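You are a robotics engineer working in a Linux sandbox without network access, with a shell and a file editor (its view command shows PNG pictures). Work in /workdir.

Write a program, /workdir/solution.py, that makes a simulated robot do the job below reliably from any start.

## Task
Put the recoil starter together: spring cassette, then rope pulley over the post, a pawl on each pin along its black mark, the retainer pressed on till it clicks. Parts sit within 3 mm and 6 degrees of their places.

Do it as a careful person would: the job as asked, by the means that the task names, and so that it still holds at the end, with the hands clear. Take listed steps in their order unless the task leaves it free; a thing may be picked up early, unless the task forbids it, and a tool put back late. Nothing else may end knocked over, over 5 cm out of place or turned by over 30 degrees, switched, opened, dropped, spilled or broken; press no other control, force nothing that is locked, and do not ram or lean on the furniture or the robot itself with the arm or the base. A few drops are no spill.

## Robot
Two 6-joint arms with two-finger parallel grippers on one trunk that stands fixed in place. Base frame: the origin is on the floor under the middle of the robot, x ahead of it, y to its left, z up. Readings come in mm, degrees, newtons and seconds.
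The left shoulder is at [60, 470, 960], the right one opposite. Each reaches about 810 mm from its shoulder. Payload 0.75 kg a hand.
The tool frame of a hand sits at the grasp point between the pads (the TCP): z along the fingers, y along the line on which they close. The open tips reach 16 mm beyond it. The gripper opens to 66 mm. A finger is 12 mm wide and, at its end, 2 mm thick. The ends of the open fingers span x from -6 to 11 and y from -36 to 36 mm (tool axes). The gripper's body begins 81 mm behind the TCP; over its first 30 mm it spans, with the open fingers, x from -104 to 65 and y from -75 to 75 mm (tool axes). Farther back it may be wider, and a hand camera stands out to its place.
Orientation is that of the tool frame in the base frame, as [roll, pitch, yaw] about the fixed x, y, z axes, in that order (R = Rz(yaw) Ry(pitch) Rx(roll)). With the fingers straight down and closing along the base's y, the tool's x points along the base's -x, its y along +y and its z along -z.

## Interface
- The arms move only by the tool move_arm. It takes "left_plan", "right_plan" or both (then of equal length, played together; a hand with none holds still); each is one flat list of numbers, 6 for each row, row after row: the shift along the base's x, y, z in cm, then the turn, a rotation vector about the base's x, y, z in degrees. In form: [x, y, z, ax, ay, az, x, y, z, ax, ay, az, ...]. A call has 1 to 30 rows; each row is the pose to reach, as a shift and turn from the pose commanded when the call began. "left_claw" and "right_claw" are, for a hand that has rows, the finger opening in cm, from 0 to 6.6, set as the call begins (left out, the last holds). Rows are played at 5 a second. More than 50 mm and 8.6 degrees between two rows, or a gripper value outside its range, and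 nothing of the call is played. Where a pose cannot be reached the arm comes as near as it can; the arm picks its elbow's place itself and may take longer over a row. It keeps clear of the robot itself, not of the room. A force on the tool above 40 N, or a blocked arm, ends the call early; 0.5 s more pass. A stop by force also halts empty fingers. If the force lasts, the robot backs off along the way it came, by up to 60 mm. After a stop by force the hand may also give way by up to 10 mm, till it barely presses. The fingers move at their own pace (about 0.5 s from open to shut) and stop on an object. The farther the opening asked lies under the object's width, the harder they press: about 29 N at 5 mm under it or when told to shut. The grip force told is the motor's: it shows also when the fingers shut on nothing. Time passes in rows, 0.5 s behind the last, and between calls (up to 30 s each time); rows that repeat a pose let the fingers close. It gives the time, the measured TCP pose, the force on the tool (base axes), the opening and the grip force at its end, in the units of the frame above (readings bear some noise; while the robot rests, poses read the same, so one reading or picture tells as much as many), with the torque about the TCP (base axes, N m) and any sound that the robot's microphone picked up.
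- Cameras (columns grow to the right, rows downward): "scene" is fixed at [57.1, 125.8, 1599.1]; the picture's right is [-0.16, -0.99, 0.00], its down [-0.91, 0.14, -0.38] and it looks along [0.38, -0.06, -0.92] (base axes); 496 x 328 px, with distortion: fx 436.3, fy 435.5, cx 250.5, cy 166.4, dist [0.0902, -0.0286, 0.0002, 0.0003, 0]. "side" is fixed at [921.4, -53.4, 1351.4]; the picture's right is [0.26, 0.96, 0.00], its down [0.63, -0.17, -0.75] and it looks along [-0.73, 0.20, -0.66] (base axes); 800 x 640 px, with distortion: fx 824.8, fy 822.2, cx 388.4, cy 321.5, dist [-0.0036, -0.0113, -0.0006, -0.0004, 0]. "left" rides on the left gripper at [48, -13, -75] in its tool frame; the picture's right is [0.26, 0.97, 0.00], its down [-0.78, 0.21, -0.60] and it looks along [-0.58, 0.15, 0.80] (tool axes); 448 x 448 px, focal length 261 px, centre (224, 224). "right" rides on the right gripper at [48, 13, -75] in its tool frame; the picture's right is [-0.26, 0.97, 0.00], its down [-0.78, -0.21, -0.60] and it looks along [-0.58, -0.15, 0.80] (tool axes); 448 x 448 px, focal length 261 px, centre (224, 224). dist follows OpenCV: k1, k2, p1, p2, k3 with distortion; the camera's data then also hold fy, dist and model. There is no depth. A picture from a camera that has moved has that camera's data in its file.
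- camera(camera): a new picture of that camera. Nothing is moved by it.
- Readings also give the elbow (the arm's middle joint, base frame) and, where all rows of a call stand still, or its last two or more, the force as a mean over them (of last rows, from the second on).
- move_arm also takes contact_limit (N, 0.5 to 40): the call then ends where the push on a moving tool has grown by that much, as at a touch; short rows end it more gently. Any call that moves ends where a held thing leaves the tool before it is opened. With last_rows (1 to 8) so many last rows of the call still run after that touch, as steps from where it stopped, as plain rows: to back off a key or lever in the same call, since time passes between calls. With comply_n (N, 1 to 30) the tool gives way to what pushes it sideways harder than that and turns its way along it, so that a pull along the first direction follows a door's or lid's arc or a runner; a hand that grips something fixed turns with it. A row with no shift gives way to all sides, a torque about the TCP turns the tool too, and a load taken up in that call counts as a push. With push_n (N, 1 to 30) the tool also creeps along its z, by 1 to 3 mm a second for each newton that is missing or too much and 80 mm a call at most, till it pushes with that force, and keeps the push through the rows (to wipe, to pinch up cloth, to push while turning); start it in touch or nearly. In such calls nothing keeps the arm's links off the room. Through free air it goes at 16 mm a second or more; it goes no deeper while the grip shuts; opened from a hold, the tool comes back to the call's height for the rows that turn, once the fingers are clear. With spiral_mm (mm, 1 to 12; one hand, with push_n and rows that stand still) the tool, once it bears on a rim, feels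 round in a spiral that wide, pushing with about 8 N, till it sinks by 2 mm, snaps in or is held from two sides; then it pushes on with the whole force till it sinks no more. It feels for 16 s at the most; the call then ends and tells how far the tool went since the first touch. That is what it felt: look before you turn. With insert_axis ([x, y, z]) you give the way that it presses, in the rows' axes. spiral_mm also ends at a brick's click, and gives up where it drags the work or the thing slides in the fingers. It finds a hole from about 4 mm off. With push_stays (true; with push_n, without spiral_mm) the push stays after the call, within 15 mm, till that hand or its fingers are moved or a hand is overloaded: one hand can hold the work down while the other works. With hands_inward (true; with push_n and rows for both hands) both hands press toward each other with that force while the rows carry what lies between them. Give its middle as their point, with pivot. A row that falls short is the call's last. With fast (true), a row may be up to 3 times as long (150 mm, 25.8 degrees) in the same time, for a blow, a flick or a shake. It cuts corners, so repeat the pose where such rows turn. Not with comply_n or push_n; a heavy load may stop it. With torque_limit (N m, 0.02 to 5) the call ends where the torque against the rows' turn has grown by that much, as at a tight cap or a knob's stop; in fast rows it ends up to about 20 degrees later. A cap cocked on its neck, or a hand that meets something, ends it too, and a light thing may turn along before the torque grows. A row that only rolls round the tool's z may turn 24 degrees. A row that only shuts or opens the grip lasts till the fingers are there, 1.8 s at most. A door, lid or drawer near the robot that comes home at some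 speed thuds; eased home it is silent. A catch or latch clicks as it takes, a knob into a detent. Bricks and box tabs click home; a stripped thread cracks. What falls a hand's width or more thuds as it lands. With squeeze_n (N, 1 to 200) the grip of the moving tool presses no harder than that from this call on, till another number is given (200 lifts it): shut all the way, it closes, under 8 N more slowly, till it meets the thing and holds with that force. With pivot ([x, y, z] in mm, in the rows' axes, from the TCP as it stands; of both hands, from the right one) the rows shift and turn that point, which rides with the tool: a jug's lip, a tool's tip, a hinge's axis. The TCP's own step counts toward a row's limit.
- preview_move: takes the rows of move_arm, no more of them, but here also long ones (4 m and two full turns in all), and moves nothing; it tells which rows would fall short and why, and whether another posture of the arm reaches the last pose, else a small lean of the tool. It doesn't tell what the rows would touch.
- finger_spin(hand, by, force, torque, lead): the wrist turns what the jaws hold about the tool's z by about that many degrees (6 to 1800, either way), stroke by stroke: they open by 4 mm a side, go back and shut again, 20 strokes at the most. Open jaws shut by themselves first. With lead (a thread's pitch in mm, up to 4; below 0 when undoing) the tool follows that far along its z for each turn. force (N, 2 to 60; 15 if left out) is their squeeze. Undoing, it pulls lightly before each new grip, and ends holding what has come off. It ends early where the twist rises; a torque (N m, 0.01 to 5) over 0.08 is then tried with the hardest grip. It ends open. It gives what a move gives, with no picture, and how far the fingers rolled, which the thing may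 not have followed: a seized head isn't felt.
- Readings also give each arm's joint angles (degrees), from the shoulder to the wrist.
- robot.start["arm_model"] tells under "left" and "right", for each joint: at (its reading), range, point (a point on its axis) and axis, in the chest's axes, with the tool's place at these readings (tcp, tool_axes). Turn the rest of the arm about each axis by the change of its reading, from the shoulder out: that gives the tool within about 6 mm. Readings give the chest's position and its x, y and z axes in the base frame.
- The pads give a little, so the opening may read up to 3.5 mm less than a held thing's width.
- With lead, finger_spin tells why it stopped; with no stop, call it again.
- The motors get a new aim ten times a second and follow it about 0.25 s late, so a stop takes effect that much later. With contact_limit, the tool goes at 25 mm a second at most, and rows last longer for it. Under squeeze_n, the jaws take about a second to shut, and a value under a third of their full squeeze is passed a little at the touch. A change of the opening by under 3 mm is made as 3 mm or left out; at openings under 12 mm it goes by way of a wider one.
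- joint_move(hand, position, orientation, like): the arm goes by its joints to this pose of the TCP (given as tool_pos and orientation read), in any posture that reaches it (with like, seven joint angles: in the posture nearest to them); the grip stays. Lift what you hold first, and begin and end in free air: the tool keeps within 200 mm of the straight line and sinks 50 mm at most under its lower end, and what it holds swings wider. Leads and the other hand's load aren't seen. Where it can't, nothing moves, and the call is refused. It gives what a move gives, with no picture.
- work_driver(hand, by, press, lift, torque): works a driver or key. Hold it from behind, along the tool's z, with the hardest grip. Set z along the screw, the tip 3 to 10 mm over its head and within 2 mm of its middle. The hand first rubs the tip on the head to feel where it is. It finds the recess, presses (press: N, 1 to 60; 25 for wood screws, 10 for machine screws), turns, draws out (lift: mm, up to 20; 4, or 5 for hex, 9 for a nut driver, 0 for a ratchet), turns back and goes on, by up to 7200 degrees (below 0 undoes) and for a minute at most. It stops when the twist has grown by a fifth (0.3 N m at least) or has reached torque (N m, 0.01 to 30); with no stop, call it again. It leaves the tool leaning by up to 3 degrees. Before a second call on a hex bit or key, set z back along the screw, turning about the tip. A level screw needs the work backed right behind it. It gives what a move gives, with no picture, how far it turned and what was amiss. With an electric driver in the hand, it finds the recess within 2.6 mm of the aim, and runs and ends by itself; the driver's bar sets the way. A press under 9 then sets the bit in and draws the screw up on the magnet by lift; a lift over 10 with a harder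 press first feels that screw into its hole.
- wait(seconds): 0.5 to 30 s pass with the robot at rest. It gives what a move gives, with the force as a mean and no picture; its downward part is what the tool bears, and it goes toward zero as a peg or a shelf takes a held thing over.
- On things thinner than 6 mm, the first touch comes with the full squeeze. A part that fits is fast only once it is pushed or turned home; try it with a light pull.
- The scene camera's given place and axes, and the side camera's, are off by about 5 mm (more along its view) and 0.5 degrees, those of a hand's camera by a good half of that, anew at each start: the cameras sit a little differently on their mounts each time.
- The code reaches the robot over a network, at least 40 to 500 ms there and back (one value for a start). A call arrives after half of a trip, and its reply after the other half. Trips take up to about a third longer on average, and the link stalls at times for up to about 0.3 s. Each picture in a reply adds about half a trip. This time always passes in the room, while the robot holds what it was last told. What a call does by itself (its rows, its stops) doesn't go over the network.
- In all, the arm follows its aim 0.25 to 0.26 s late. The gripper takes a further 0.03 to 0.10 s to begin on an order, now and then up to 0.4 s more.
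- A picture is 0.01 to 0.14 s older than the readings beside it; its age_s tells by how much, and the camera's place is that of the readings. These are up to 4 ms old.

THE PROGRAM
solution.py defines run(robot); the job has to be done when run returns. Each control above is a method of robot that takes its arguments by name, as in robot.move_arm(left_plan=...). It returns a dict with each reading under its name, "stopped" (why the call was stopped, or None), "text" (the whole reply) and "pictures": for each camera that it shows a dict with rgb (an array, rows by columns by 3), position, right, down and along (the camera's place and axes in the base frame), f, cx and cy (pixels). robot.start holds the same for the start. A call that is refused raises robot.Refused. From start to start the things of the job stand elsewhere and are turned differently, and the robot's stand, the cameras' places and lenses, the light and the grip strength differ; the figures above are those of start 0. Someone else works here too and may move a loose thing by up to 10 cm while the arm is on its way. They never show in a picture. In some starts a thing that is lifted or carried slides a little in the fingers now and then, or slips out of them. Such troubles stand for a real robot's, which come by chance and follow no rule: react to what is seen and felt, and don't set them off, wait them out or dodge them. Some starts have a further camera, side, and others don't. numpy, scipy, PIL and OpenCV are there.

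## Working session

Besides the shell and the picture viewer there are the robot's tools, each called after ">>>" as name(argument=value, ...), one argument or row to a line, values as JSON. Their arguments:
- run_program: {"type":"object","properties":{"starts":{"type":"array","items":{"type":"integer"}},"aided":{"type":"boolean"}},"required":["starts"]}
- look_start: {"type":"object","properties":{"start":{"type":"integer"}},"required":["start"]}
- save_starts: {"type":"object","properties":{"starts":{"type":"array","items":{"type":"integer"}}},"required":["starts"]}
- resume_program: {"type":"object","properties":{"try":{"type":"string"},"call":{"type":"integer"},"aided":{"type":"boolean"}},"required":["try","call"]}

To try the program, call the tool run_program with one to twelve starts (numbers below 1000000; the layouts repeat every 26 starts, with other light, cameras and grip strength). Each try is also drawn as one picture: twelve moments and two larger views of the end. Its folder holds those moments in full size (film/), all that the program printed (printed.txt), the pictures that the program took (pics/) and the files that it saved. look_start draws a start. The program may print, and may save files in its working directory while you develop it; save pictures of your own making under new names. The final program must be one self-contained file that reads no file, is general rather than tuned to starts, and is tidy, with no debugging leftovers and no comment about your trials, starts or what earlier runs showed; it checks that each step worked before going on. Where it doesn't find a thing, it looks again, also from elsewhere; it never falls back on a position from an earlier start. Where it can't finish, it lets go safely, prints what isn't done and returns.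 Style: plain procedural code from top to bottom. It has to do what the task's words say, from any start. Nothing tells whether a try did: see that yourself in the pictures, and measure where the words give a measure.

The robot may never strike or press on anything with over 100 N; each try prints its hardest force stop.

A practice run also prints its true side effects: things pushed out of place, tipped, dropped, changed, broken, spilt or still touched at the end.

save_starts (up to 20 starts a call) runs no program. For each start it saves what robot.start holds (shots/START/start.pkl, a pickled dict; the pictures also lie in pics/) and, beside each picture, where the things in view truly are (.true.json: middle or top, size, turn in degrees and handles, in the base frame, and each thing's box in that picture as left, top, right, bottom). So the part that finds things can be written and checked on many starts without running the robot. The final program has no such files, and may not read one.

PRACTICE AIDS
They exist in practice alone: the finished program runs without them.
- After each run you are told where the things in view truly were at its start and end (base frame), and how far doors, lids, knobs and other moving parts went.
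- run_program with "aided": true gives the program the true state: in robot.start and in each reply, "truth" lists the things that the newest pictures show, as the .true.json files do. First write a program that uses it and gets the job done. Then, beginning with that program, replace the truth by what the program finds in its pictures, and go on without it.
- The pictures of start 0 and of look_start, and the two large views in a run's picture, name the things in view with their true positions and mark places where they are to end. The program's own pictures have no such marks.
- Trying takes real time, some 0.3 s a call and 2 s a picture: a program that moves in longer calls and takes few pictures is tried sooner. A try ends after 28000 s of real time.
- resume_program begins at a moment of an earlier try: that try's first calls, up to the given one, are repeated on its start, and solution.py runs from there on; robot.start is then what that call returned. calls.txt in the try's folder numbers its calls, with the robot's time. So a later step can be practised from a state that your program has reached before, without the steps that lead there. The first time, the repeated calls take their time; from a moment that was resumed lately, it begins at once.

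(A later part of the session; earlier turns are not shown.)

```bash
cd /workdir && cat src/f_look.py
```

```text
# ------------------------------------------------------------------ keeping track of things

ON_BENCH, ASKEW = doubts(10, 10, 1.0, 0.7, 0.7, 10), doubts(10, 10, 10, 12, 12, 12)
ALL_YAWS = {"housing": range(-6, 9, 3), "pulley": range(-90, 90, 9), "pawl": range(-180, 180, 12)}
NEAR_YAWS = {"housing": range(-6, 9, 3), "pulley": range(-12, 13, 6), "pawl": range(-18, 19, 6)}
RADIUS = {"housing": 66, "cassette": 28, "pulley": 39, "pawl": 15, "retainer": 21}
CLUTTER = {"bottle": [(42, 194)], "funnel": [(50, 25), (34, 55), (14, 102)], "carton": [(60, 72)]}

# the share of a thing's edges that a picture has to confirm: where it is expected, and anywhere else
SEEN, CLEAR = 0.55, {"cassette": 0.72, "pulley": 0.75, "pawl": 0.8, "retainer": 0.68}


def new_world(robot):
    """Each thing has a pose, if known. A seated part also has its base and its place on that."""
    things = [SimpleNamespace(kind=kind, pose=None, base=None, place=None, measured=False, home=None)
              for kind in ("housing", "cassette", "pulley", "pawl", "pawl", "retainer")]
    return SimpleNamespace(robot=robot, arms=[new_arm(robot, side) for side in SHOULDER], things=things,
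                           cameras=[name for name in ("scene", "side") if name in robot.start["pictures"]],
                           housing=things[0], pulley=things[2], clutter=np.zeros((0, 5)), misses=[], stands=[],
                           failures=0, chance=np.random.default_rng(0))


def loose(world, kind):
    held = [arm.grasp.thing for arm in world.arms if arm.grasp]
    return [thing for thing in world.things
            if thing.kind == kind and thing.base is None and all(thing is not other for other in held)]


def seated(world, kind=None):
    return [thing for thing in world.things if thing.base is not None and kind in (None, thing.kind)]


def seats(world, kind):
    """Where a part may go: its base, and its place on that."""
    if kind != "pawl":
        return [(world.housing, pose((0, 0, SEAT[kind]), yaw)) for yaw in range(0, 360, 15)]
    taken = [pawl.place for pawl in seated(world, "pawl")]
    return [(world.pulley, pin) for pin in PINS if all(apart(pin, place) > 10 for place in taken)]


def pin_of(pawl):
    return min(PINS, key=lambda pin: apart(pin, pawl.place))


def off_mark(pawl):
    return yaw_of(inv(pin_of(pawl)) @ pawl.place)


def lies_flat(frame):
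    return lean_of(frame) < 5 and abs(frame[2, 3] - BENCH_HEIGHT) < 4


def place_housing(world, frame):
    """Note the housing's pose, and with it those of the parts on it."""
    world.housing.pose, world.housing.measured = frame, True
    for thing in seated(world):
        thing.pose = thing.base.pose @ thing.place


def distance(arm, spot):
    return norm(spot[:2] - SHOULDER[arm.side][:2])


def handiest_arm(world, spot):
    return min(world.arms, key=lambda arm: distance(arm, spot) - 90 * arm.calibrated)


def use(world, arm):
    """Get the other arm out of the way, and this one calibrated."""
    if not arm.calibrated:
        calibrate(world, arm)
    for other in world.arms:
        if other is not arm:
            park(world, other)


def sweep(world):
    """Pictures of the hands' cameras from high over the bench."""
    pictures = []
    for arm in world.arms:
        out = np.sign(SHOULDER[arm.side][1])
        for x, y, yaw in ((300, 330, -40), (330, 150, -30), (440, 150, -30), (440, 150, -110)):
            travel(world, arm, pose((x, out * y, 960), out * yaw, 190))
            pictures.append(hand_picture(arm))
        park(world, arm)
    return pictures


def survey(world, thorough=False):
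    """Find the housing, the clutter and the loose parts from afar, with the arms out of the way."""
    for arm in world.arms:
        park(world, arm)
    fixed = [prepare(world.robot.camera(camera=name)["pictures"][name])
             for name in world.cameras]
    pictures = fixed + (sweep(world) if thorough else [])
    housing = world.housing
    sightings = [(picture, spot) for picture in pictures
                 for _, spot in peaks(likeness(picture, "housing"), 100, 0.95, 1)]
    if not sightings:
        if thorough:
            raise Failure("the housing is not to be seen")
        return survey(world, True)
    picture, spot = sightings[0]
    if not (housing.measured and norm(spot - housing.pose[:2, 3]) < 28):
        place_housing(world, pose((*spot, BENCH_HEIGHT), handle_yaw(picture, spot)))
        housing.measured = False
    for picture, spot in sightings:
        if norm(housing.pose[:2, 3] - spot) < 45:
            picture.camera = pose((*housing.pose[:2, 3] - spot, 0)) @ picture.camera

    free = within(housing.pose[:2, 3], 430) & ~within(housing.pose[:2, 3], 72)
    votes = [clutter_likeness(behind(picture, ("housing", housing.pose))) for picture in fixed]
    world.clutter, apart_from = np.zeros((0, 5)), ~within(housing.pose[:2, 3], 95)
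    for name, shape in CLUTTER.items():
        for _, spot in peaks(sum(vote[name] for vote in votes) * apart_from, 100, 0.15, 2 if name == "carton" else 1):
            solids = [(*spot, radius, BENCH_HEIGHT + top, -np.inf) for radius, top in shape]
            world.clutter = np.vstack([world.clutter, solids])
            apart_from &= ~within(spot, 100)
            free &= ~within(spot, 45)
            note(' clutter', name, spot, _)

    for kind in ("pulley", "retainer", "cassette", "pawl"):
        scores = np.max([likeness(picture, kind) * (0.75 if k else 1) for k, picture in enumerate(pictures)], 0)
        for missed, spot in world.misses:
            scores[within(spot, 22)] *= 0.6 if missed == kind else 1
        for thing in loose(world, kind):
            found = peaks(scores * free, 25, 0.1, 1)
            note(' survey', kind, found)
            thing.pose, thing.measured = pose((*found[0][1], BENCH_HEIGHT)) if found else None, False
            if found:
                free &= ~within(found[0][1], RADIUS[kind] + 5)


def viewpoint(world, arm, spot, turn=0, back=55, height=85):
    """An easy pose from which the arm's camera sees a spot. turn is counted from the
    direction in which the arm reaches out to the spot."""
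    yaw = bearing(spot - SHOULDER[arm.side][:2]) + turn
    points, solids, options = hand_points(WIDE_OPEN), cylinders(world.things), []
    for aside, tilt, farther in product(range(-150, 180, 30), range(-30, 40, 10), (0, 40, 80, 130, 190)):
        place = spot - (back + farther) * heading(yaw + aside)
        tool = pose((*place, BENCH_HEIGHT + height + 0.45 * farther), yaw + aside, 180 - tilt)
        _, down, depth = carry_points(inv(tool @ arm.mount), (*spot, BENCH_HEIGHT))
        price = strain(arm, tool) / 3 + (aside / 45) ** 2 + farther / 40 + 12 * (down / depth - 0.1) ** 2
        if price < np.inf and -0.5 < down / depth < 0.6:
            options.append((price, tool))
    for _, tool in sorted(options, key=lambda option: option[0]):
        if clearance(world, tool, points, solids) > 14:
            return tool
    raise Failure(f"the {arm.side} camera cannot get a view of {np.round(spot)}")


def look_at(world, arm, spot, *view):
    travel(world, arm, viewpoint(world, arm, spot, *view))
    if arm.opening < WIDE_OPEN - 1:
        set_opening(arm, WIDE_OPEN)
    return hand_picture(arm)


def sight_housing(world, picture, doubt, rises=(0,)):
    """The housing's pose in a picture, or None. It is sought where it was, then farther off."""
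    known = world.housing.pose

    def near(guess, span):
        parts = [(thing.kind, guess @ inv(known) @ thing.pose) for thing in seated(world)]
        return wide_fit(behind(picture, *parts), "housing", guess, span, doubt, NEAR_YAWS["housing"])

    best = near(known, 14)
    if best[1] < 0.7:
        for _, spot in peaks(likeness(picture, "housing") * within(known[:2, 3], 170), 60, 0.3, 2):
            for rise in rises:
                best = best_fit([best, near(pose((*spot, known[2, 3] + rise), yaw_of(known)), 14)])
    if apart(best[0], known) > 2:
        best = near(best[0], 1.2)
    note('  housing q', best[1], to_vector(inv(known) @ best[0]) if best[1] else '')
    return best[0] if best[1] > SEEN else None


def solve_arm(arm, mount, views):
    """Fit the arm's joint offsets, its camera's mount and the housing's pose to its views,
    each of them joint angles and the housing's pose in the camera. Gives that pose and the misfit."""
    spread = np.array([0.2, 0.4, 0.4, 3, 3, 3, 0.5, 0.5, 0.7, 0.3, 0.3, 0.3])
    first = level(forward(arm.side, views[0][0]) @ mount @ views[0][1])

    def errors(x):
        camera, housing, result = mount @ from_vector(x[6:12]), first @ pose(x[12:15], x[15]), []
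        for q, seen in views:
            error = to_vector(inv(housing) @ forward(arm.side, q + x[:6]) @ camera @ seen)
            error[5] = between_vents(error[5])
            result += [*error / (0.3, 0.3, 0.4, 0.15, 0.15, 0.15) * 190 / norm(seen[:3, 3])]
        return np.r_[result, x[:12] / spread]

    solution = least_squares(errors, np.zeros(16))
    arm.offsets, arm.mount = solution.x[:6], mount @ from_vector(solution.x[6:12])
    return first @ pose(solution.x[12:15], solution.x[15]), np.abs(solution.fun[:-12]).max()


def between_vents(angle):
    """The housing looks the same every 15 degrees."""
    return (angle + 7.5) % 15 - 7.5


def calibrate(world, arm):
    """Learn how the hand truly stands, from views of the housing from several sides."""
    for other in world.arms:
        if other is not arm:
            park(world, other)
    pictures, views = [], []
    known = world.housing.pose if world.housing.measured else None
    for view in [(0, 85, 130), (65, 60, 100), (-65, 60, 100), (0, 45, 90)] * 3:
        picture = look_at(world, arm, world.housing.pose[:2, 3], *view)
        keep('cal', arm, picture)
        pictures.append(picture)
        seen = sight_housing(world, picture, doubts(20, 20, 20, 4, 4, 10), (0, -9, 9))
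        if seen is None:
            survey(world)
            continue
        mount, quality = find_mount(arm, pictures[-4:])
        mount = mount if quality > 0.6 else arm.given_mount
        views.append((arm.joints, inv(picture.camera) @ seen))
        housing, misfit = solve_arm(arm, mount, views)
        if misfit > 4:
            views = views[-1:]
            housing, misfit = solve_arm(arm, mount, views)
        agreed = pose((*housing[:2, 3], BENCH_HEIGHT), yaw_of(housing))
        if known is not None and apart(known, housing) < 35:
            agreed = pose(known[:3, 3], yaw_of(housing) + between_vents(yaw_of(known) - yaw_of(housing)))
        arm.base = agreed @ inv(housing)
        place_housing(world, agreed @ pose(yaw=15 * round(wrap(yaw_of(world.housing.pose) - yaw_of(agreed)) / 15)))
        note('view', len(views), arm.offsets, housing[:3, 3], yaw_of(housing), 'misfit', misfit, 'base', agreed[:3, 3] - housing[:3, 3], yaw_of(arm.base))
        if len(views) >= 4 and quality > 0.6:
            arm.calibrated = True
            return
    raise Failure(f"the {arm.side} camera has not seen the housing well enough")


def find_housing(world):
    """Find the housing from afar, measure it from near by, and survey the bench from it."""
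    survey(world)
    arm = handiest_arm(world, world.housing.pose[:2, 3])
    if arm.calibrated:
        picture = look_at(world, arm, world.housing.pose[:2, 3], 0, 85, 130)
        seen = sight_housing(world, picture, doubts(20, 20, 2, 1, 1, 10))
        if seen is None:
            raise Failure("the housing is not where it was")
        place_housing(world, level(seen))
    else:
        calibrate(world, arm)
    survey(world)


def at_height(picture, frame, height):
    """An upright frame, slid along the line of sight to its known height."""
    sight = frame[:3, 3] - picture.camera[:3, 3]
    return pose(sight * (height - frame[2, 3]) / sight[2]) @ frame


def sight_pawl(picture, guess, span, yaws):
    """The pose of a pawl that sits on its pin, or None."""
    found, quality = wide_fit(picture, "pawl", guess, span, doubts(2, 2, 1, 0.7, 0.7, 8), yaws)
    note('  pawl on pin', quality, to_vector(inv(guess) @ found))
    return at_height(picture, level(found, 9), guess[2, 3]) if quality > SEEN + 0.1 else None


def turned_to(frame, sightings):
    """The pulley's frame, turned so that its pins lie under the pawls that were seen."""
    turns = [wrap(bearing((inv(frame) @ found)[:, 3]) - bearing(pin_of(pawl)[:, 3])) for pawl, found in sightings]
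    note('  by pawl', np.array(turns))
    return frame @ pose(yaw=np.mean(turns or [0]))


def sight_assembly(world, picture):
    """Measure the housing and what is on it; the pulley turns freely, and so do the pawls.
    Gives the pawls that were seen."""
    housing = sight_housing(world, picture, doubts(8, 8, 1, 0.5, 0.5, 5))
    if housing is None:
        world.housing.measured = False
        raise Failure("the housing is not where it was")
    place_housing(world, level(housing, 46))
    pulley, pawls = world.pulley, seated(world, "pawl")
    if pulley.base is None:
        return []
    picture, sightings = behind(picture, ("post", world.housing.pose)), []
    for pawl in pawls:
        found = sight_pawl(picture, pawl.pose, 4.8, range(-30, 31, 6))
        if found is not None:
            sightings.append((pawl, found))
            pawl.pose = found
    guess = turned_to(pulley.pose, sightings)
    view, doubt = behind(picture, *[("pawl", pawl.pose) for pawl in pawls]), doubts(1, 1, 0.7, 0.5, 0.5, 8)
    found, quality = wide_fit(view, "pulley", guess, 1.2, doubt, (0,) if pawls else range(-24, 25, 3))
    if not sightings and quality < 0.8:
        spun = wide_fit(view, "pulley", guess, 1.2, doubt, range(-90, 90, 3))
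        note('  pulley spun', spun[1], to_vector(inv(guess) @ spun[0]))
        found, quality = spun if spun[1] > quality + 0.1 else (found, quality)
    note('  pulley q', quality, to_vector(inv(guess) @ found))
    found = at_height(picture, level(found, 23), guess[2, 3]) if quality > SEEN else guess
    if len(sightings) == 2:
        found = turned_to(found, sightings)
    note('  pulley off', to_vector(inv(world.housing.pose) @ found)[:2], [np.round((inv(pin_of(pawl)) @ inv(found) @ frame)[:2, 3], 2) for pawl, frame in sightings])
    pulley.place = inv(world.housing.pose) @ found
    for pawl, frame in sightings:
        pawl.place = inv(found) @ frame
    place_housing(world, world.housing.pose)
    return [pawl for pawl, _ in sightings]


def sight_seated(world, picture, thing, base, place):
    """Whether a picture shows a part at this seat; if so, it counts as seated from now on."""
    target = pose((base.pose @ place)[:3, 3], yaw_of(thing.pose))
    if thing.kind == "pawl":
        picture = behind(picture, ("post", world.housing.pose))
    found, quality = wide_fit(picture, thing.kind, target, 4, doubts(3, 3, 2, 1.5, 1.5, 8),
                              ALL_YAWS.get(thing.kind, (0,)))
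    error = to_vector(inv(target) @ found)
    note('  CHECK', thing.kind, quality, error)
    if quality < CLEAR[thing.kind] - 0.1 or norm(error[:3]) > 2.7 or norm(error[3:5]) > 4:
        return False
    thing.pose = at_height(picture, level(found), target[2, 3])
    thing.base, thing.place = base, inv(base.pose) @ thing.pose
    return True


def share_shown(picture, kind, frame):
    """How much of a thing the picture shows; 1 if it is nearly all."""
    eye = (inv(frame) @ picture.camera)[:3, 3]
    return min(1, len(edges_in_view(picture, kind, frame)[0]) / len(visible_edges(kind, eye)) / 0.8)


def sight_askew(picture, kind, spot):
    """Fit a part that does not lie flat on the bench: a pawl that stands on its flank,
    or anything that lies on or against something, anywhere along the line of sight to a spot."""
    middle = {"cassette": 8, "pulley": 22, "pawl": 5, "retainer": 5}[kind]
    point, fits = np.r_[spot, BENCH_HEIGHT + middle], []
    sight = picture.camera[:3, 3] - point
    for yaw, face in product(range(0, 360, 12), FACES if kind == "pawl" else ()):
        frame = pose((*spot, BENCH_HEIGHT), yaw) @ ON_FLANK @ face
        if frame[:3, 2] @ sight > 0.17 * norm(sight):
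            found, quality = fit(picture, kind, frame, ON_BENCH @ np.kron(np.eye(2), frame[:3, :3]), (10, 6, 4, 2, 1.5))
            fits.append((found, quality + 0.1))
    cones = [(0, 360), (22, 60)] + [(48, 36)] * (kind != "pulley") + [(85, 30)] * (kind == "pawl")
    for (lean, step), height in product(cones, (0, 16, 32)):
        for way in range(0, 360, step):
            frame = pose(point + sight * height / sight[2], way, lean) @ pose((0, 0, -middle), -way)
            if frame[:3, 2] @ sight > 0.3 * norm(sight):
                found, quality = wide_fit(picture, kind, frame, 10, ASKEW, ALL_YAWS.get(kind, (0,)))
                sunk = BENCH_HEIGHT - 2 - carry_points(found, EDGES[kind][:, :3])[:, 2].min()
                fits.append((found, quality - 0.03 * max(0, sunk)))
    return best_fit([(found, quality * share_shown(picture, kind, found)) for found, quality in fits])


def sight_loose(world, picture, kind, near):
    """The part of a kind, not yet noted as seated, that a picture shows nearest to a spot, or None."""
    def nearest(frame):
        return min(loose(world, kind), key=lambda thing: 100 if thing.pose is None else apart(thing.pose, frame))

    if norm(near - world.housing.pose[:2, 3]) < 75 and attempt(sight_assembly, world, picture):
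        thing = nearest(world.housing.pose)
        if kind != "retainer" and thing.pose is not None and any(
                sight_seated(world, picture, thing, *seat) for seat in seats(world, kind)[:2]):
            return thing
    picture = behind(picture, *[(kind, thing.pose) for thing in seated(world, kind)])
    scores = likeness(picture, kind) * within(near, 140)
    for thing in world.things[1:]:
        if thing.measured and thing.base is None and thing.kind != kind:
            scores[within(thing.pose[:2, 3], RADIUS[thing.kind] / 2)] = 0
    for score, spot in sorted(peaks(scores, 22, 0.4, 3), key=lambda peak: norm(peak[1] - near)) + [(0, near)]:
        found, quality = wide_fit(picture, kind, pose((*spot, BENCH_HEIGHT)), 12, ON_BENCH, ALL_YAWS.get(kind, (0,)))
        note('  sight', kind, spot, score, quality, found[:3, 3], yaw_of(found))
        if quality < CLEAR[kind] and score > 0.5:
            found, quality = sight_askew(picture, kind, spot)
            note('  ASKEW', quality, found[:3, 3], 'lean', lean_of(found), 'r', apart(found, world.housing.pose))
        if quality >= CLEAR[kind]:
            thing = nearest(found)
            thing.pose, thing.measured = level(found) if lies_flat(found) else found, True
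            return thing
    return None


def find(world, kind):
    """A part of this kind, with its pose measured from near by. If it is not where it
    was thought to be, the bench is surveyed anew and the assembly is searched too."""
    for count in range(5):
        known = sorted((thing for thing in loose(world, kind) if thing.pose is not None),
                       key=lambda thing: (thing.home is None, apart(thing.pose, world.housing.pose)))
        known = known[world.failures // 2 % len(known):][:1] if known else []
        if known and known[0].measured:
            return known[0]
        for spot in [thing.pose[:2, 3] for thing in known + [world.housing] * (count % 2)]:
            arm = handiest_arm(world, spot)
            use(world, arm)
            for turn in np.roll((0, 60, -60), world.failures // 2):
                picture = look_at(world, arm, spot, turn)
                keep('see_' + kind, arm, picture)
                thing = sight_loose(world, picture, kind, spot)
                if thing:
                    return thing
            world.misses.append((kind, spot))
        survey(world, thorough=count % 2 == 1)
    raise Failure(f"the {kind} is not to be found")
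```

```bash
cd /workdir && cat src/c_see.py
```

```text
# ------------------------------------------------------------------ the parts

BENCH_HEIGHT = 702.0        # each arm is calibrated to read the bench so
PIN_RADIUS, MARK_ANGLE = 17.0, 102.3
PAWL_HEAD, PAWL_TIP, PAWL_LENGTH = 6.1, 2.55, 19.0
PAWL_TAPER = np.degrees(np.arcsin((PAWL_HEAD - PAWL_TIP) / PAWL_LENGTH))
PINS = [pose(yaw=turn) @ pose((PIN_RADIUS, 0, 23), MARK_ANGLE) for turn in (0, 180)]
FACES = [np.eye(4), from_vector((0, 0, 9, 180, 0, 0))]      # a pawl is the same upside down
ON_FLANK = from_vector((-6, 4.5, PAWL_HEAD, 90, 0, 0)) @ pose(yaw=-PAWL_TAPER)

# each part's seat over the housing's underside, and how far over the seat its hole gets tight
SEAT = {"cassette": 4.0, "pulley": 14.0, "pawl": 37.0, "retainer": 47.0}
ENTRY = {"cassette": 42.0, "pulley": 32.0, "pawl": 9.0, "retainer": 8.0}

# upright cylinders that make up each thing: x, y, radius, bottom, top, and the bore of a hollow one
BODY = {
    "housing": [(0, 0, 7, 0, 46), (0, 0, 4.5, 46, 55), (0, 0, 52, 0, 4), (0, 0, 56.5, 0, 22.5, 52),
                (55, 32, 11, 0, 22.5), (-55, 32, 11, 0, 22.5), (0, -64, 11, 0, 22.5),
                (0, 61, 7, 0, 20), (0, 71, 8, 0, 21), *[(x, 82, 9, 0, 21) for x in (-22, -11, 0, 11, 22)]],
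    "post": [(0, 0, 7, 37, 46), (0, 0, 4.5, 46, 55)],
    "cassette": [(0, 0, 27.5, 0, 10)],
    "pulley": [(0, 0, 39, 0, 13.3), (0, 0, 26.6, 13, 23), (17, 0, 2.5, 23, 32), (-17, 0, 2.5, 23, 32)],
    "pawl": [(0, 0, 6.2, 0, 9), (7, 0, 5, 0, 9), (13, 0, 3.9, 0, 9), (19, 0, 2.7, 0, 9)],
    "retainer": [(0, 0, 21, 0, 3), (0, 0, 11, 3, 14)],
}

# An edge is a row of: point, tangent, outward direction, colour channel, sign of the
# channel's step outward (0: either), and the side of the thing on which it shows.
LIGHT, RED, WARM = 0, 1, 2
ANY, NEAR, FAR, FOOT = range(4)


def outline(points, outward, z, channel, sign, side=ANY):
    ones = np.ones(len(points))
    return np.c_[points, z * ones, -outward[:, 1], outward[:, 0], 0 * ones, outward, 0 * ones,
                 np.outer(ones, (channel, sign, side))]


def ring(radius, count):
    outward = heading((np.arange(count) + 0.5) * 360 / count)
    return radius * outward, outward


def teardrop(head, tip, length, frame=np.eye(4), count=12):
    flank = np.degrees(np.arccos((head - tip) / length))
    shares = (np.arange(count) + 0.5) / count
    round_tip = flank * np.linspace(-0.85, 0.85, count // 2 + 1)
    angles = np.r_[flank + shares * (360 - 2 * flank), round_tip, [flank] * count, [-flank] * count]
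    along = np.r_[np.zeros(count), np.ones(len(round_tip)), shares, shares][:, None]
    points = along * (length, 0) + (head + (tip - head) * along) * heading(angles)
    return points @ frame[:2, :2].T + frame[:2, 3], heading(angles) @ frame[:2, :2].T


def vents():
    along = np.array([39.4, 42.7, 46, 39.4, 42.7, 46, 36.1, 49.35])
    outward = np.array([(0, 1)] * 3 + [(0, -1)] * 3 + [(-1, 0), (1, 0)])
    points = np.c_[along, 1.53 * outward[:, 1]]
    turns = [pose(yaw=angle)[:2, :2].T for angle in range(0, 360, 15)]
    return np.vstack([points @ t for t in turns]), np.vstack([outward @ t for t in turns])


def flanks(radius, heights, eye, channel):
    """The outlines of a dark upright cylinder as seen from the eye."""
    spread = np.degrees(np.arccos(min(1, radius / norm(eye[:2]))))
    return np.array([(*radius * out, z, 0, 0, 1, *out, 0, channel, 1, ANY)
                     for out in heading(bearing(eye) + np.array([spread, -spread])) for z in heights])


EDGES = {
    "housing": np.vstack([
        outline(*ring(55.7, 72), 22, RED, -1, FAR), outline(*ring(55.7, 72), 22, LIGHT, 0, NEAR),
        outline(*ring(52.1, 72), 22, LIGHT, 1, FAR), outline(*ring(52.1, 72), 22, LIGHT, 0, NEAR),
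        outline(*vents(), 4, RED, 1), outline(*ring(3.3, 12), 55, LIGHT, 0)]),
    "cassette": np.vstack([
        outline(*ring(27.4, 72), 10.2, LIGHT, 0, FAR), outline(*ring(27.5, 72), 0, LIGHT, 0, FOOT),
        outline(*ring(7.6, 32), 10.2, LIGHT, 1)]),
    "pulley": np.vstack([
        outline(*ring(38.9, 60), 13.3, LIGHT, 0), outline(*ring(26.6, 48), 23, LIGHT, -1),
        outline(*ring(7.6, 20), 23, LIGHT, 1),
        *[outline(*teardrop(6.6, 3.0, 18.9, pin), 23, LIGHT, 1) for pin in PINS]]),
    "pawl": np.vstack([
        outline(*teardrop(PAWL_HEAD, PAWL_TIP, PAWL_LENGTH), 9, WARM, -1, FAR),
        outline(*teardrop(PAWL_HEAD, PAWL_TIP, PAWL_LENGTH), 9, LIGHT, 0, NEAR),
        outline(*teardrop(PAWL_HEAD, PAWL_TIP, PAWL_LENGTH), 0, WARM, -1, FOOT),
        outline(*ring(2.93, 16), 9, LIGHT, 1)]),
    "retainer": np.vstack([
        outline(*ring(20.9, 56), 2.9, WARM, -1, FAR), outline(*ring(20.9, 56), 2.9, LIGHT, 0, NEAR),
        outline(*ring(20.9, 56), 0, WARM, -1, FOOT), outline(*ring(10.95, 32), 14, LIGHT, 0),
        outline(*ring(10.95, 32), 2.9, LIGHT, 1, NEAR), outline(*ring(4.95, 20), 14, LIGHT, 1)]),
}

EDGES["coils"] = np.vstack([EDGES["cassette"], *[
    outline(*ring(11.35 + 1.991 * coil + 0.43 * sign, 16 + coil), 10.2, LIGHT, sign)
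    for coil in range(8) for sign in (1, -1)]])

# edges of the left hand's open fingers in the tool frame: from, to, outward, samples
FINGER_LINES = [
    ((10.09, -33.4, 14.47), (20.04, -40, -20.22), (1, 0, 0), 14),
    ((6.32, -32.83, 16.3), (0.38, -32.76, 16.3), (0, 1, 0), 6),
    ((-1.67, -33, 13.72), (-6.17, -33, -40.1), (-1, 0, 0), 14),
    ((8.67, 35.3, 16.49), (17.72, 40, -16.47), (1, 0, 0), 14),
    ((6.08, 32.66, 16.3), (0.32, 32.65, 16.3), (0, -1, 0), 6),
    ((-2.4, 33, 11.77), (-11.28, 33, -30.85), (-1, 0, 0), 14)]
EDGES["left"] = np.array([(*point, *np.subtract(b, a) / norm(np.subtract(b, a)), *out, LIGHT, 1, ANY)
                          for a, b, out, count in FINGER_LINES for point in np.linspace(a, b, count)])
EDGES["right"] = EDGES["left"] * [1, -1, 1, 1, -1, 1, 1, -1, 1, 1, 1, 1]
FINGER = np.array([(-1.9, 0, 16.4), (8.4, 0, 16.4), (8.4, 2, 16.4), (-23, 5.6, -50), (29, 11, -50),
                   (18, 30, -50), (-23, 30, -50)])


def visible_edges(kind, eye):
    """The edges of a thing that it does not hide itself from an eye in its own frame."""
    edges = EDGES[kind]
    if kind == "housing":
        edges = np.vstack([edges, flanks(7, np.linspace(7, 42, 12), eye, RED)])
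    elif kind == "retainer":
        edges = np.vstack([edges, flanks(10.95, np.linspace(5, 12, 5), eye, LIGHT)])
    flat, z, sight = edges[:, :2], edges[:, 2:3], eye - edges[:, :3]
    facing = (sight * edges[:, 6:9]).sum(1) / norm(sight, axis=1)
    shown = np.choose(edges[:, 11].astype(int), [True, facing > 0.15, facing < 0, facing >= 0])
    slope = sight[:, :2] / sight[:, 2:]
    if kind == "housing":
        shown &= (z[:, 0] > 21) | (norm(flat + slope * (22 - z), axis=1) < 51)
    for x, y, radius, bottom, top in {"housing": [(0, 0, 7, 0, 55)], "pulley": BODY["pulley"][1:],
                                      "retainer": BODY["retainer"][1:]}.get(kind, []):
        offset = flat - (x, y)
        rise = -(offset * slope).sum(1, keepdims=True) / ((slope ** 2).sum(1, keepdims=True) + 1e-9)
        rise = np.clip(rise, np.maximum(bottom - z, 0), np.maximum(top - z, 0))
        shown &= ~((z[:, 0] < top - 1) & (norm(offset, axis=1) > radius + 0.7)
                   & (norm(offset + slope * rise, axis=1) < radius + 0.7))
    return edges[shown]


# ------------------------------------------------------------------ measuring in pictures

def prepare(raw):
    """A picture with its camera's pose, its colour channels and a mask of hidden pixels."""
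    u, _, vt = np.linalg.svd(np.c_[raw["right"], raw["down"], raw["along"]])
    red, green, blue = cv2.split((raw["rgb"].astype(np.float32) / 255) ** 2.2)
    return SimpleNamespace(
        rgb=raw["rgb"], camera=rigid(u @ vt, raw["position"]), hidden=np.zeros(red.shape, np.uint8),
        focal=np.array([raw["f"], raw.get("fy", raw["f"])]), dist=raw.get("dist", (0, 0)),
        centre=np.array([raw["cx"], raw["cy"]]) - 0.5,
        channels=[(red + green + blue) / 3, red - (green + blue) / 2, red - 2 * blue])


def project(picture, frame, points):
    """The pixels of points that are given in a frame."""
    seen = carry_points(inv(picture.camera) @ frame, points)
    flat = seen[..., :2] / np.maximum(seen[..., 2:], 1)
    square = np.minimum((flat ** 2).sum(-1, keepdims=True), 2)
    return flat * (1 + picture.dist[0] * square + picture.dist[1] * square ** 2) * picture.focal + picture.centre


def hide_hull(mask, pixels):
    hull = cv2.convexHull(np.round(pixels).astype(np.int32))
    cv2.fillConvexPoly(mask, hull, 1)
    cv2.polylines(mask, [hull], True, 1, 5)


def behind(picture, *things):
    """A copy of the picture in which what these things cover counts as hidden."""
    copy = SimpleNamespace(**{**vars(picture), "hidden": picture.hidden.copy()})
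    for kind, frame in things:
        for x, y, radius, bottom, top, *_ in BODY[kind]:
            points = [(*point, z) for point in ring(radius, 24)[0] + (x, y) for z in (bottom, top)]
            hide_hull(copy.hidden, project(picture, frame, points))
    return copy


def hand_picture(arm):
    """A new picture of an arm's camera, with the fingers hidden."""
    picture = prepare(arm.robot.camera(camera=arm.side)["pictures"][arm.side])
    tool = tool_of(arm)
    picture.camera = tool @ arm.mount
    for way in (1, -1):
        finger = (FINGER + (0, arm.opening / 2 + (1.2 if arm.grasp else 0), 0)) * (1, way, 1)
        hide_hull(picture.hidden, project(picture, tool, finger))
    return picture


def edges_in_view(picture, kind, frame):
    """A thing's edges that can be seen, with their pixels and outward normals in the picture."""
    edges = visible_edges(kind, (inv(frame) @ picture.camera)[:3, 3])
    pixels, ahead, outside = (project(picture, frame, edges[:, :3] + step)
                              for step in (0, 0.01 * edges[:, 3:6], 0.01 * edges[:, 6:9]))
    normals = (ahead - pixels)[:, ::-1] * (-1, 1)
    normals /= norm(normals, axis=1, keepdims=True) + 1e-12
    normals[(normals * (outside - pixels)).sum(1) < 0] *= -1
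    keep = ((pixels > 4) & (pixels < np.array(picture.hidden.shape[::-1]) - 5)).all(1)
    columns, rows = np.round(pixels[keep]).astype(int).T
    keep[keep] = picture.hidden[rows, columns] == 0
    return edges[keep], pixels[keep], normals[keep]


def seek_edges(picture, edges, pixels, normals, reach):
    """For each edge, how far along its normal the picture shows it, and how clearly."""
    steps, index = np.arange(-reach - 1, reach + 1.01, 0.5), np.arange(len(edges))
    samples = 0
    for aside in (-0.7, 0, 0.7):
        grid = (pixels + aside * normals[:, ::-1] * (-1, 1))[:, None] + normals[:, None] * steps[:, None]
        samples += np.stack([cv2.remap(channel, grid.astype(np.float32), None, cv2.INTER_CUBIC)
                             for channel in picture.channels]) / 3
    profile = samples[edges[:, 9].astype(int), index]
    slope = (profile[:, 2:] - profile[:, :-2]) / (samples[LIGHT].mean(1, keepdims=True) + 0.01)
    slope = np.where(edges[:, 10:11] == 0, np.abs(slope), slope * edges[:, 10:11])
    middle = slope[:, 1:-1]
    merit = ((middle >= slope[:, 2:]) & (middle > slope[:, :-2])) * np.sqrt(np.maximum(middle, 0))
    best = (merit * np.exp(-0.5 * (steps[2:-2] / reach) ** 2)).argmax(1)
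    before, peak, after = (slope[index, best + k] for k in range(3))
    found = (merit.max(1) > 0) & ((edges[:, 9] != WARM) | (profile[index, np.maximum(best - 2, 0)] > 0))
    offsets = steps[best + 2] + 0.25 * (before - after) / np.minimum(before - 2 * peak + after, -1e-9)
    return np.where(found, offsets, 0), np.where(found, peak, 0)


def doubts(*spreads, yaw=0):
    """How far a guess may be off along and round three axes, which are its own turned by yaw,
    as the matrix that measures an error in these units."""
    return np.kron(np.eye(2), pose(yaw=-yaw)[:3, :3]) / np.array(spreads)[:, None]


def fit(picture, kind, guess, doubt, reaches=(5, 3, 2, 2, 1.5, 1.5), start=None):
    """Draw a thing's pose onto its edges in the picture. Gives the pose and its quality:
    the share of edges that agree, less if the pose has strayed from the guess beyond doubt."""
    frame = guess if start is None else start
    for reach in reaches:
        edges, pixels, normals = edges_in_view(picture, kind, frame)
        if len(edges) < 20:
            return guess, 0.0
        offsets, strength = seek_edges(picture, edges, pixels, normals, reach)
        shift = np.stack([((project(picture, frame, edges[:, :3] + 0.01 * axis) - pixels) * normals).sum(1)
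                          for axis in np.eye(3)], 1) / 0.01
        effect = np.c_[shift, np.radians(np.cross(edges[:, :3], shift))]
        pull, strayed = (0.4 * reach) ** 2 * doubt.T @ doubt, to_vector(inv(guess) @ frame)
        trust, change = np.clip(strength / 0.15, 0, 1) * (strength > 0.03), np.zeros(6)
        for power in (1, 1, 1, 2, 2, 2):
            weights = trust / (1 + ((offsets - effect @ change) / (reach / 4)) ** 2) ** power
            change = np.linalg.solve(effect.T * weights @ effect + pull, effect.T * weights @ offsets - pull @ strayed)
        frame = frame @ from_vector(change)
    excess = max(0, norm(doubt @ to_vector(inv(guess) @ frame)) - 2.5)
    return frame, np.mean((np.abs(offsets - effect @ change) < 0.7) & (trust > 0)) - 0.15 * excess


def search(picture, kind, guess, span, yaws=(0,)):
    """Slide and turn a thing in its plane; gives the few poses at which its edges match best."""
    light = cv2.GaussianBlur(picture.channels[LIGHT], (0, 0), 4) + 0.01
    slopes = np.stack([np.dstack(np.gradient(cv2.GaussianBlur(channel, (0, 0), 1.6))[::-1])
                       for channel in picture.channels]) / light[..., None]
    slopes *= (picture.hidden == 0)[..., None] / np.sqrt((slopes ** 2).sum(-1, keepdims=True) + 0.0016)
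    steps = np.linspace(-span, span, 2 * int(span / 1.2) + 1)
    shifts = np.array([(x, y, 0) for x in steps for y in steps])
    scores = np.full((len(yaws), len(shifts)), -1.0)
    for row, yaw in zip(scores, yaws):
        frame = guess @ pose(yaw=yaw)
        edges, _, normals = edges_in_view(picture, kind, frame)
        if len(edges):
            pixels = np.round(project(picture, frame, edges[:, :3] + shifts[:, None])).astype(int)
            pixels = pixels.clip(0, np.array(light.shape[::-1]) - 1)
            match = (slopes[edges[:, 9].astype(int), pixels[..., 1], pixels[..., 0]] * normals).sum(-1)
            row[:] = np.where(edges[:, 10] == 0, np.abs(match) / 2, match * edges[:, 10]).sum(1) / (len(edges) + 20)
    found = []
    while len(found) < 3 and scores.max() > -2:
        turn, shift = np.unravel_index(scores.argmax(), scores.shape)
        found.append(guess @ pose(yaw=yaws[turn]) @ pose(shifts[shift]))
        scores[np.outer(np.abs(np.array(yaws) - yaws[turn]) < 25, norm(shifts - shifts[shift], axis=1) < 3)] = -2
    return found


def best_fit(fits):
    return max(fits, key=lambda found: found[1])


def close_fit(picture, kind, guess, doubt, start=None):
    """Fit a thing near a good guess. From close by, the cassette's coils help its faint outline."""
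    start = guess if start is None else start
    found = fit(picture, kind, guess, doubt, start=start)
    if kind != "cassette" or norm(picture.camera[:3, 3] - guess[:3, 3]) > 205:
        return found
    return best_fit([fit(picture, "coils", guess, doubt, (2, 1.5, 1.5, 1.5), frame @ pose((x, y, 0)))
                     for frame in (start, found[0]) for x, y in ((0, 0), (1, 0), (-1, 0), (0, 1), (0, -1))])


def wide_fit(picture, kind, guess, span, doubt, yaws=(0,)):
    """Search for a thing round a rough guess, then fit it."""
    best = guess, 0.0
    for candidate in search(picture, kind, guess, span, yaws):
        if best[1] < 0.85:
            best = best_fit([best, close_fit(picture, kind, candidate, doubt)])
    return best


def find_mount(arm, pictures):
    """The camera's true place on the hand, from the edges of the open fingers. These are dark
    and stay put, so they stand out in the lightest pixels of several pictures."""
    lightest = SimpleNamespace(**vars(pictures[0]))
    lightest.camera, lightest.hidden = arm.given_mount, 0 * lightest.hidden
    lightest.channels = [np.max([picture.channels[LIGHT] for picture in pictures], 0)]
    doubt = doubts(4, 4, 4, 0.3, 0.3, 0.3)
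    fingers, quality = best_fit([fit(lightest, arm.side, pose(shift), doubt, (10, 6, 4, 2, 1.5))
                                 for shift in product((0, -5, 5), repeat=3)])
    note('mount', quality, to_vector(fingers))
    return inv(fingers) @ arm.given_mount, quality
```

```bash
cd /workdir && cat src/a_geo.py src/b_move.py
```

```text
"""Assemble a recoil starter: spring cassette, rope pulley, two pawls, retainer.

Poses are 4x4 matrices in the base frame, lengths are in mm, angles in degrees.
A part's frame stands on its underside, on the axis of its hole.
"""
from itertools import product
from types import SimpleNamespace

import cv2
import numpy as np
from numpy.linalg import inv, norm
from scipy.optimize import least_squares
from scipy.spatial.transform import Rotation

# ------------------------------------------------------------------ the robot

SHOULDER = {"left": np.array([60.0, 470, 960]), "right": np.array([60.0, -470, 960])}
UPPER_ARM, FOREARM, HAND = (59.55, 0, 300), 300.0, 199.7
WRIST_REACH = 592.0
WORK_RANGE = np.array([(-165, -95, 30, -70, 14, -165), (165, 69, 165, 70, 116, 165)])
FULL_RANGE = np.array([(-172, -100, 20, -85, 8, -173), (172, 69.5, 172, 85, 122, 173)])
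MOST_SAG = np.array([1.2, 3, 3.5, 5, 4, 5])
FRICTION = np.array([0.30, 0.90, 0.35, 0, 0, 0])            # a moving joint trails by this
GIVE = np.array([0.08, 0.012, 0.014, 0.3, 0.09, 0.3])       # how soft the joints are
FINGERTIP = np.array([3.3, 0, 16.3])                        # between the tips, tool frame
WIDE_OPEN = 66.0


class Failure(Exception):
    """A step has not worked."""


def attempt(step, *arguments):
    """Whether a step has worked; if not, the reason is printed."""
    try:
        step(*arguments)
        return True
    except (Failure, ValueError, arguments[0].robot.Refused) as trouble:
        note(traceback.format_exc() * isinstance(trouble, ValueError))
        print(f"Trouble: {trouble}.")
        return False


# ------------------------------------------------------------------ geometry

def pose(xyz=(0, 0, 0), yaw=0.0, pitch=0.0):
    """A shift, then a turn about z, then a turn about the new y."""
    a, b = np.radians(yaw), np.radians(pitch)
    ca, sa, cb, sb = np.cos(a), np.sin(a), np.cos(b), np.sin(b)
    return np.array([[ca * cb, -sa, ca * sb, xyz[0]],
                     [sa * cb, ca, sa * sb, xyz[1]],
                     [-sb, 0, cb, xyz[2]],
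                     [0, 0, 0, 1]])


def rigid(rotation, position):
    result = np.eye(4)
    result[:3, :3], result[:3, 3] = rotation, position
    return result


def from_vector(vector):
    """The pose of six numbers: a shift and a rotation vector."""
    return rigid(Rotation.from_rotvec(vector[3:], degrees=True).as_matrix(), vector[:3])


def to_vector(frame):
    return np.r_[frame[:3, 3], Rotation.from_matrix(frame[:3, :3]).as_rotvec(degrees=True)]


def carry_points(frame, points):
    return np.asarray(points) @ frame[:3, :3].T + frame[:3, 3]


def raised(frame, height):
    return pose((0, 0, height)) @ frame


def wrap(angle):
    return (angle + 180) % 360 - 180


def bearing(vector):
    return np.degrees(np.arctan2(vector[1], vector[0]))


def heading(angle):
    return np.stack([np.cos(np.radians(angle)), np.sin(np.radians(angle))], -1)


def yaw_of(frame):
    return bearing(frame[:, 0])


def lean_of(frame):
    return np.degrees(np.arccos(np.clip(frame[2, 2], -1, 1)))


def level(frame, height=0.0):
    """The frame set upright, turned about the point of its axis at this height."""
    return pose(carry_points(frame, (0, 0, height)) - (0, 0, height), yaw_of(frame))


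def apart(first, second):
    """Distance of two frames, seen from above."""
    return norm(first[:2, 3] - second[:2, 3])


def forward(side, q):
    """Tool pose for waist, shoulder, elbow, forearm roll, wrist pitch and wrist roll."""
    return (pose(SHOULDER[side], q[0], q[1]) @ pose(UPPER_ARM, 0, q[2])
            @ pose((0, 0, FOREARM), q[3], q[4]) @ pose((0, 0, HAND), q[5]))


def backward(side, tool):
    """Joint angles for a tool pose; beyond reach the elbow comes out straight."""
    wrist = tool[:3, 3] - HAND * tool[:3, 2] - SHOULDER[side]
    upper, crank = norm(UPPER_ARM), np.arctan2(UPPER_ARM[0], UPPER_ARM[2])
    cosine = (wrist @ wrist - upper ** 2 - FOREARM ** 2) / (2 * upper * FOREARM)
    bend = np.arccos(np.clip(cosine, -1, 1))
    lift = (np.arctan2(norm(wrist[:2]), wrist[2]) - crank
            - np.arctan2(FOREARM * np.sin(bend), upper + FOREARM * np.cos(bend)))
    waist, shoulder, elbow = bearing(wrist), np.degrees(lift), np.degrees(bend + crank)
    rest = pose(yaw=waist, pitch=shoulder + elbow)[:3, :3].T @ tool[:3, :3]
    return np.array([waist, shoulder, elbow, bearing(rest[:, 2]), lean_of(rest),
                     bearing((-rest[2, 0], rest[2, 1]))])


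# ------------------------------------------------------------------ moving an arm

def new_arm(robot, side):
    """An arm's state. offsets: true minus read joint angles; sag: commanded minus read;
    base: the shift that makes its measurements agree with the other arm's."""
    arm = SimpleNamespace(robot=robot, side=side, offsets=np.zeros(6), base=np.eye(4), sag=np.zeros(6), rests=1,
                          calibrated=False, parked=False, grasp=None, clicked=False)
    take_reading(arm, robot.start)
    arm.command = forward(side, arm.joints)
    arm.mount = arm.given_mount = inv(arm.command) @ prepare(robot.start["pictures"][side]).camera
    return arm


def take_reading(arm, reply):
    turn = Rotation.from_euler("xyz", reply[arm.side + "_orientation"], degrees=True)
    arm.joints = backward(arm.side, rigid(turn.as_matrix(), reply[arm.side + "_tool_pos"]))
    arm.opening = reply[arm.side + "_gripper_width"]
    sounds = reply.get("text", "").partition("heard")[2]
    arm.clicked |= "snap" in sounds or "click" in sounds
    arm.reply = reply


def steady_joints(arm):
    """The joint readings without the wrist's tremor round its command."""
    return np.r_[arm.joints[:3], (backward(arm.side, arm.command) - arm.sag)[3:]]


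def tool_at(arm, q):
    """Where the tool truly is when the joints read so."""
    return arm.base @ forward(arm.side, q + arm.offsets)


def tool_of(arm):
    return tool_at(arm, arm.joints)


def joints_for(arm, tool):
    """What the joints read when the tool truly has this pose."""
    return backward(arm.side, inv(arm.base) @ tool) - arm.offsets


def send(arm, commands, **options):
    """Play commanded poses, in calls of at most 30 rows."""
    for first in range(0, len(commands), 30):
        rows, batch = [], commands[first:first + 30]
        for command in batch:
            turn = Rotation.from_matrix(command[:3, :3] @ arm.command[:3, :3].T)
            rows += [*(command[:3, 3] - arm.command[:3, 3]) / 10, *turn.as_rotvec(degrees=True)]
        reply = arm.robot.move_arm(**{arm.side + "_plan": [float(v) for v in rows]}, **options)
        take_reading(arm, reply)
        arm.command = batch[-1]
        if reply["stopped"] or "out of reach" in reply["text"]:
            hold_still(arm)
            raise Failure(f"the {arm.side} arm was stopped: {reply['stopped'] or 'out of reach'}")


def hold_still(arm):
    """A stop leaves the commanded pose unknown: command the arm anew to stay where it is."""
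    arm.command = forward(arm.side, np.clip(arm.joints + arm.sag, *FULL_RANGE))
    turn = Rotation.from_matrix(arm.command[:3, :3]).as_euler("xyz", degrees=True)
    take_reading(arm, arm.robot.joint_move(hand=arm.side, position=arm.command[:3, 3].tolist(),
                                           orientation=turn.tolist(), like=arm.reply[arm.side + "_joint angles"]))


def follow(arm, path, free=True):
    """Run through joint angles, leading each joint by its friction and its sag.
    In free air, the sag is learnt anew from where the joints come to rest."""
    start = last = arm.joints
    way, commands = np.zeros(6), [arm.command]
    for q in path:
        moving = np.abs(q - last) > 0.04
        way, last = np.where(moving, np.sign(q - last), way), np.where(moving, q, last)
        command = forward(arm.side, np.clip(q + arm.sag + way * FRICTION, *FULL_RANGE))
        change = to_vector(inv(commands[-1]) @ command)
        rows = int(max(norm(change[:3]) / 45, norm(change[3:]) / 8)) + 1
        commands += [commands[-1] @ from_vector(change * (k + 1) / rows) for k in range(rows)]
    send(arm, commands[1:])
    note.moves.append((arm.side, start, path, way, backward(arm.side, arm.command), arm.joints, free))
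    if free:
        if norm((tool_of(arm) - tool_at(arm, path[-1]))[:3, 3]) > 35:
            hold_still(arm)
            raise Failure(f"the {arm.side} arm has fallen short")
        arm.rests = 1 if np.abs(last - start).max() > 4 else min(arm.rests + 1, 4)
        trust = np.r_[(way[:3] != 0) * max(0.7, 1 / arm.rests), [1 / arm.rests] * 3]
        arm.sag += trust * (backward(arm.side, arm.command) - arm.joints - way * FRICTION - arm.sag)
        arm.sag = arm.sag.clip(-MOST_SAG, MOST_SAG)


def line(side, start, goal, step=30.0):
    """Tool poses from start to goal. The wrist goes straight and the hand turns the way
    that its roll joint allows; the steps are short at both ends."""
    ends = []
    for tool in (start, goal):
        wrist = tool[:3, 3] - HAND * tool[:3, 2]
        angles = Rotation.from_matrix(tool[:3, :3] * [-1, 1, -1]).as_euler("ZYX", degrees=True)
        waist = bearing(wrist - SHOULDER[side])
        ends.append(np.r_[wrist[:2], tool[2, 3], waist + wrap(angles[0] - waist), angles[1:]])
    change = ends[1] - ends[0]
    count = int(1.5 * max(norm(change[:3]), 5 * norm(change[3:])) / step) + 2
    shares = (1 - np.cos(np.pi * np.arange(1, count + 1) / count)) / 2
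    states = ends[0] + np.outer(shares, change)
    turns = Rotation.from_euler("ZYX", states[:, 3:], degrees=True).as_matrix() * [-1, 1, -1]
    return [rigid(turn, (*(state[:2] + HAND * turn[:2, 2]), state[2]))
            for state, turn in zip(states, turns)]


def move(arm, *goals, step=30.0, free=True):
    """Go through true tool poses in straight lines."""
    stops = [tool_of(arm), *goals]
    tools = [tool for a, b in zip(stops, stops[1:]) for tool in line(arm.side, a, b, step)]
    follow(arm, [joints_for(arm, tool) for tool in tools], free)


def set_opening(arm, opening, **options):
    send(arm, [arm.command] * 3, **{arm.side + "_claw": float(opening) / 10}, **options)


def miss(arm, q, goal, point):
    """By how much a point of the tool and the tool's turn miss the goal at these joints."""
    tool = tool_at(arm, q)
    turn = Rotation.from_matrix(goal[:3, :3] @ tool[:3, :3].T).as_rotvec(degrees=True)
    return np.r_[carry_points(goal, point) - carry_points(tool, point), turn]


def effects(arm, q, point):
    """What a degree of each joint does to a point of the tool and to the tool's turn."""
    return -np.array([miss(arm, q + unit, tool_at(arm, q), point) for unit in np.eye(6)]).T


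def step_toward(arm, goal, point, across, upright):
    """Joint angles that take a point of the tool to its goal nearby. The three big joints move in
    jerks, so only those are used that are worth moving, given the errors allowed across and upright."""
    q, scale, options = steady_joints(arm), np.array([across, across, upright, 1.2, 1.2, 1.5]), []
    error, effect = miss(arm, q, goal, point) / scale, effects(arm, q, point) / scale[:, None]
    for big in product((False, True), repeat=3):
        used, change = np.array([*big, True, True, True]), np.zeros(6)
        change[used] = np.linalg.lstsq(effect[:, used], error, rcond=None)[0]
        options.append((norm(error - effect @ change) ** 2 + norm(0.1 * effect[:, :3] * big) ** 2, change))
    return q + min(options, key=lambda option: option[0])[1]


def settle(arm, goal, point=FINGERTIP, across=1.0, upright=2.0):
    """Bring a point of the tool to its goal, within the given errors."""
    for _ in range(8):
        error = miss(arm, steady_joints(arm), goal, point)
        if arm.rests > 2 and norm(error[:2]) < across and abs(error[2]) < upright and norm(error[3:]) < 2.2:
            return
        follow(arm, [step_toward(arm, goal, point, across, upright)])
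    note('  UNSETTLED', miss(arm, arm.joints, goal, point))
    if norm(miss(arm, arm.joints, goal, point)[:3]) > 6:
        raise Failure(f"the {arm.side} hand does not get to its goal")


def lower(arm, goal, point, beyond, entry=0.0):
    """Let a point of the tool straight down until it is so far beyond its goal, or is held up.
    The shoulder sinks in jerks, so the other joints are set for the height of entry, where
    the aim has to be exact. Gives the height at which the point is left over the goal."""
    height = wanted = -miss(arm, arm.joints, goal, point)[2]
    while height > 0.6 - beyond and wanted > height - 7:
        wanted -= np.clip(height + beyond, 1, 3)
        exact = max(entry, height - 5) if height > entry - 1.5 else max(0, height - 1.5)
        q = step_toward(arm, raised(goal, exact), point, 0.5, 1.0)
        q[1] += (wanted + miss(arm, q, goal, point)[2]) / effects(arm, q, point)[2, 1]
        follow(arm, [q], free=False)
        height = -miss(arm, arm.joints, goal, point)[2]
        note('    z', wanted, -miss(arm, arm.joints, goal, point)[:3], arm.reply[arm.side + '_force'], arm.opening)
    return height


def relax(arm):
    """Stop pressing, and stay."""
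    tremor = np.clip(arm.joints - steady_joints(arm), -0.3, 0.3)
    send(arm, [forward(arm.side, arm.joints - tremor + arm.sag)] * 2)
```

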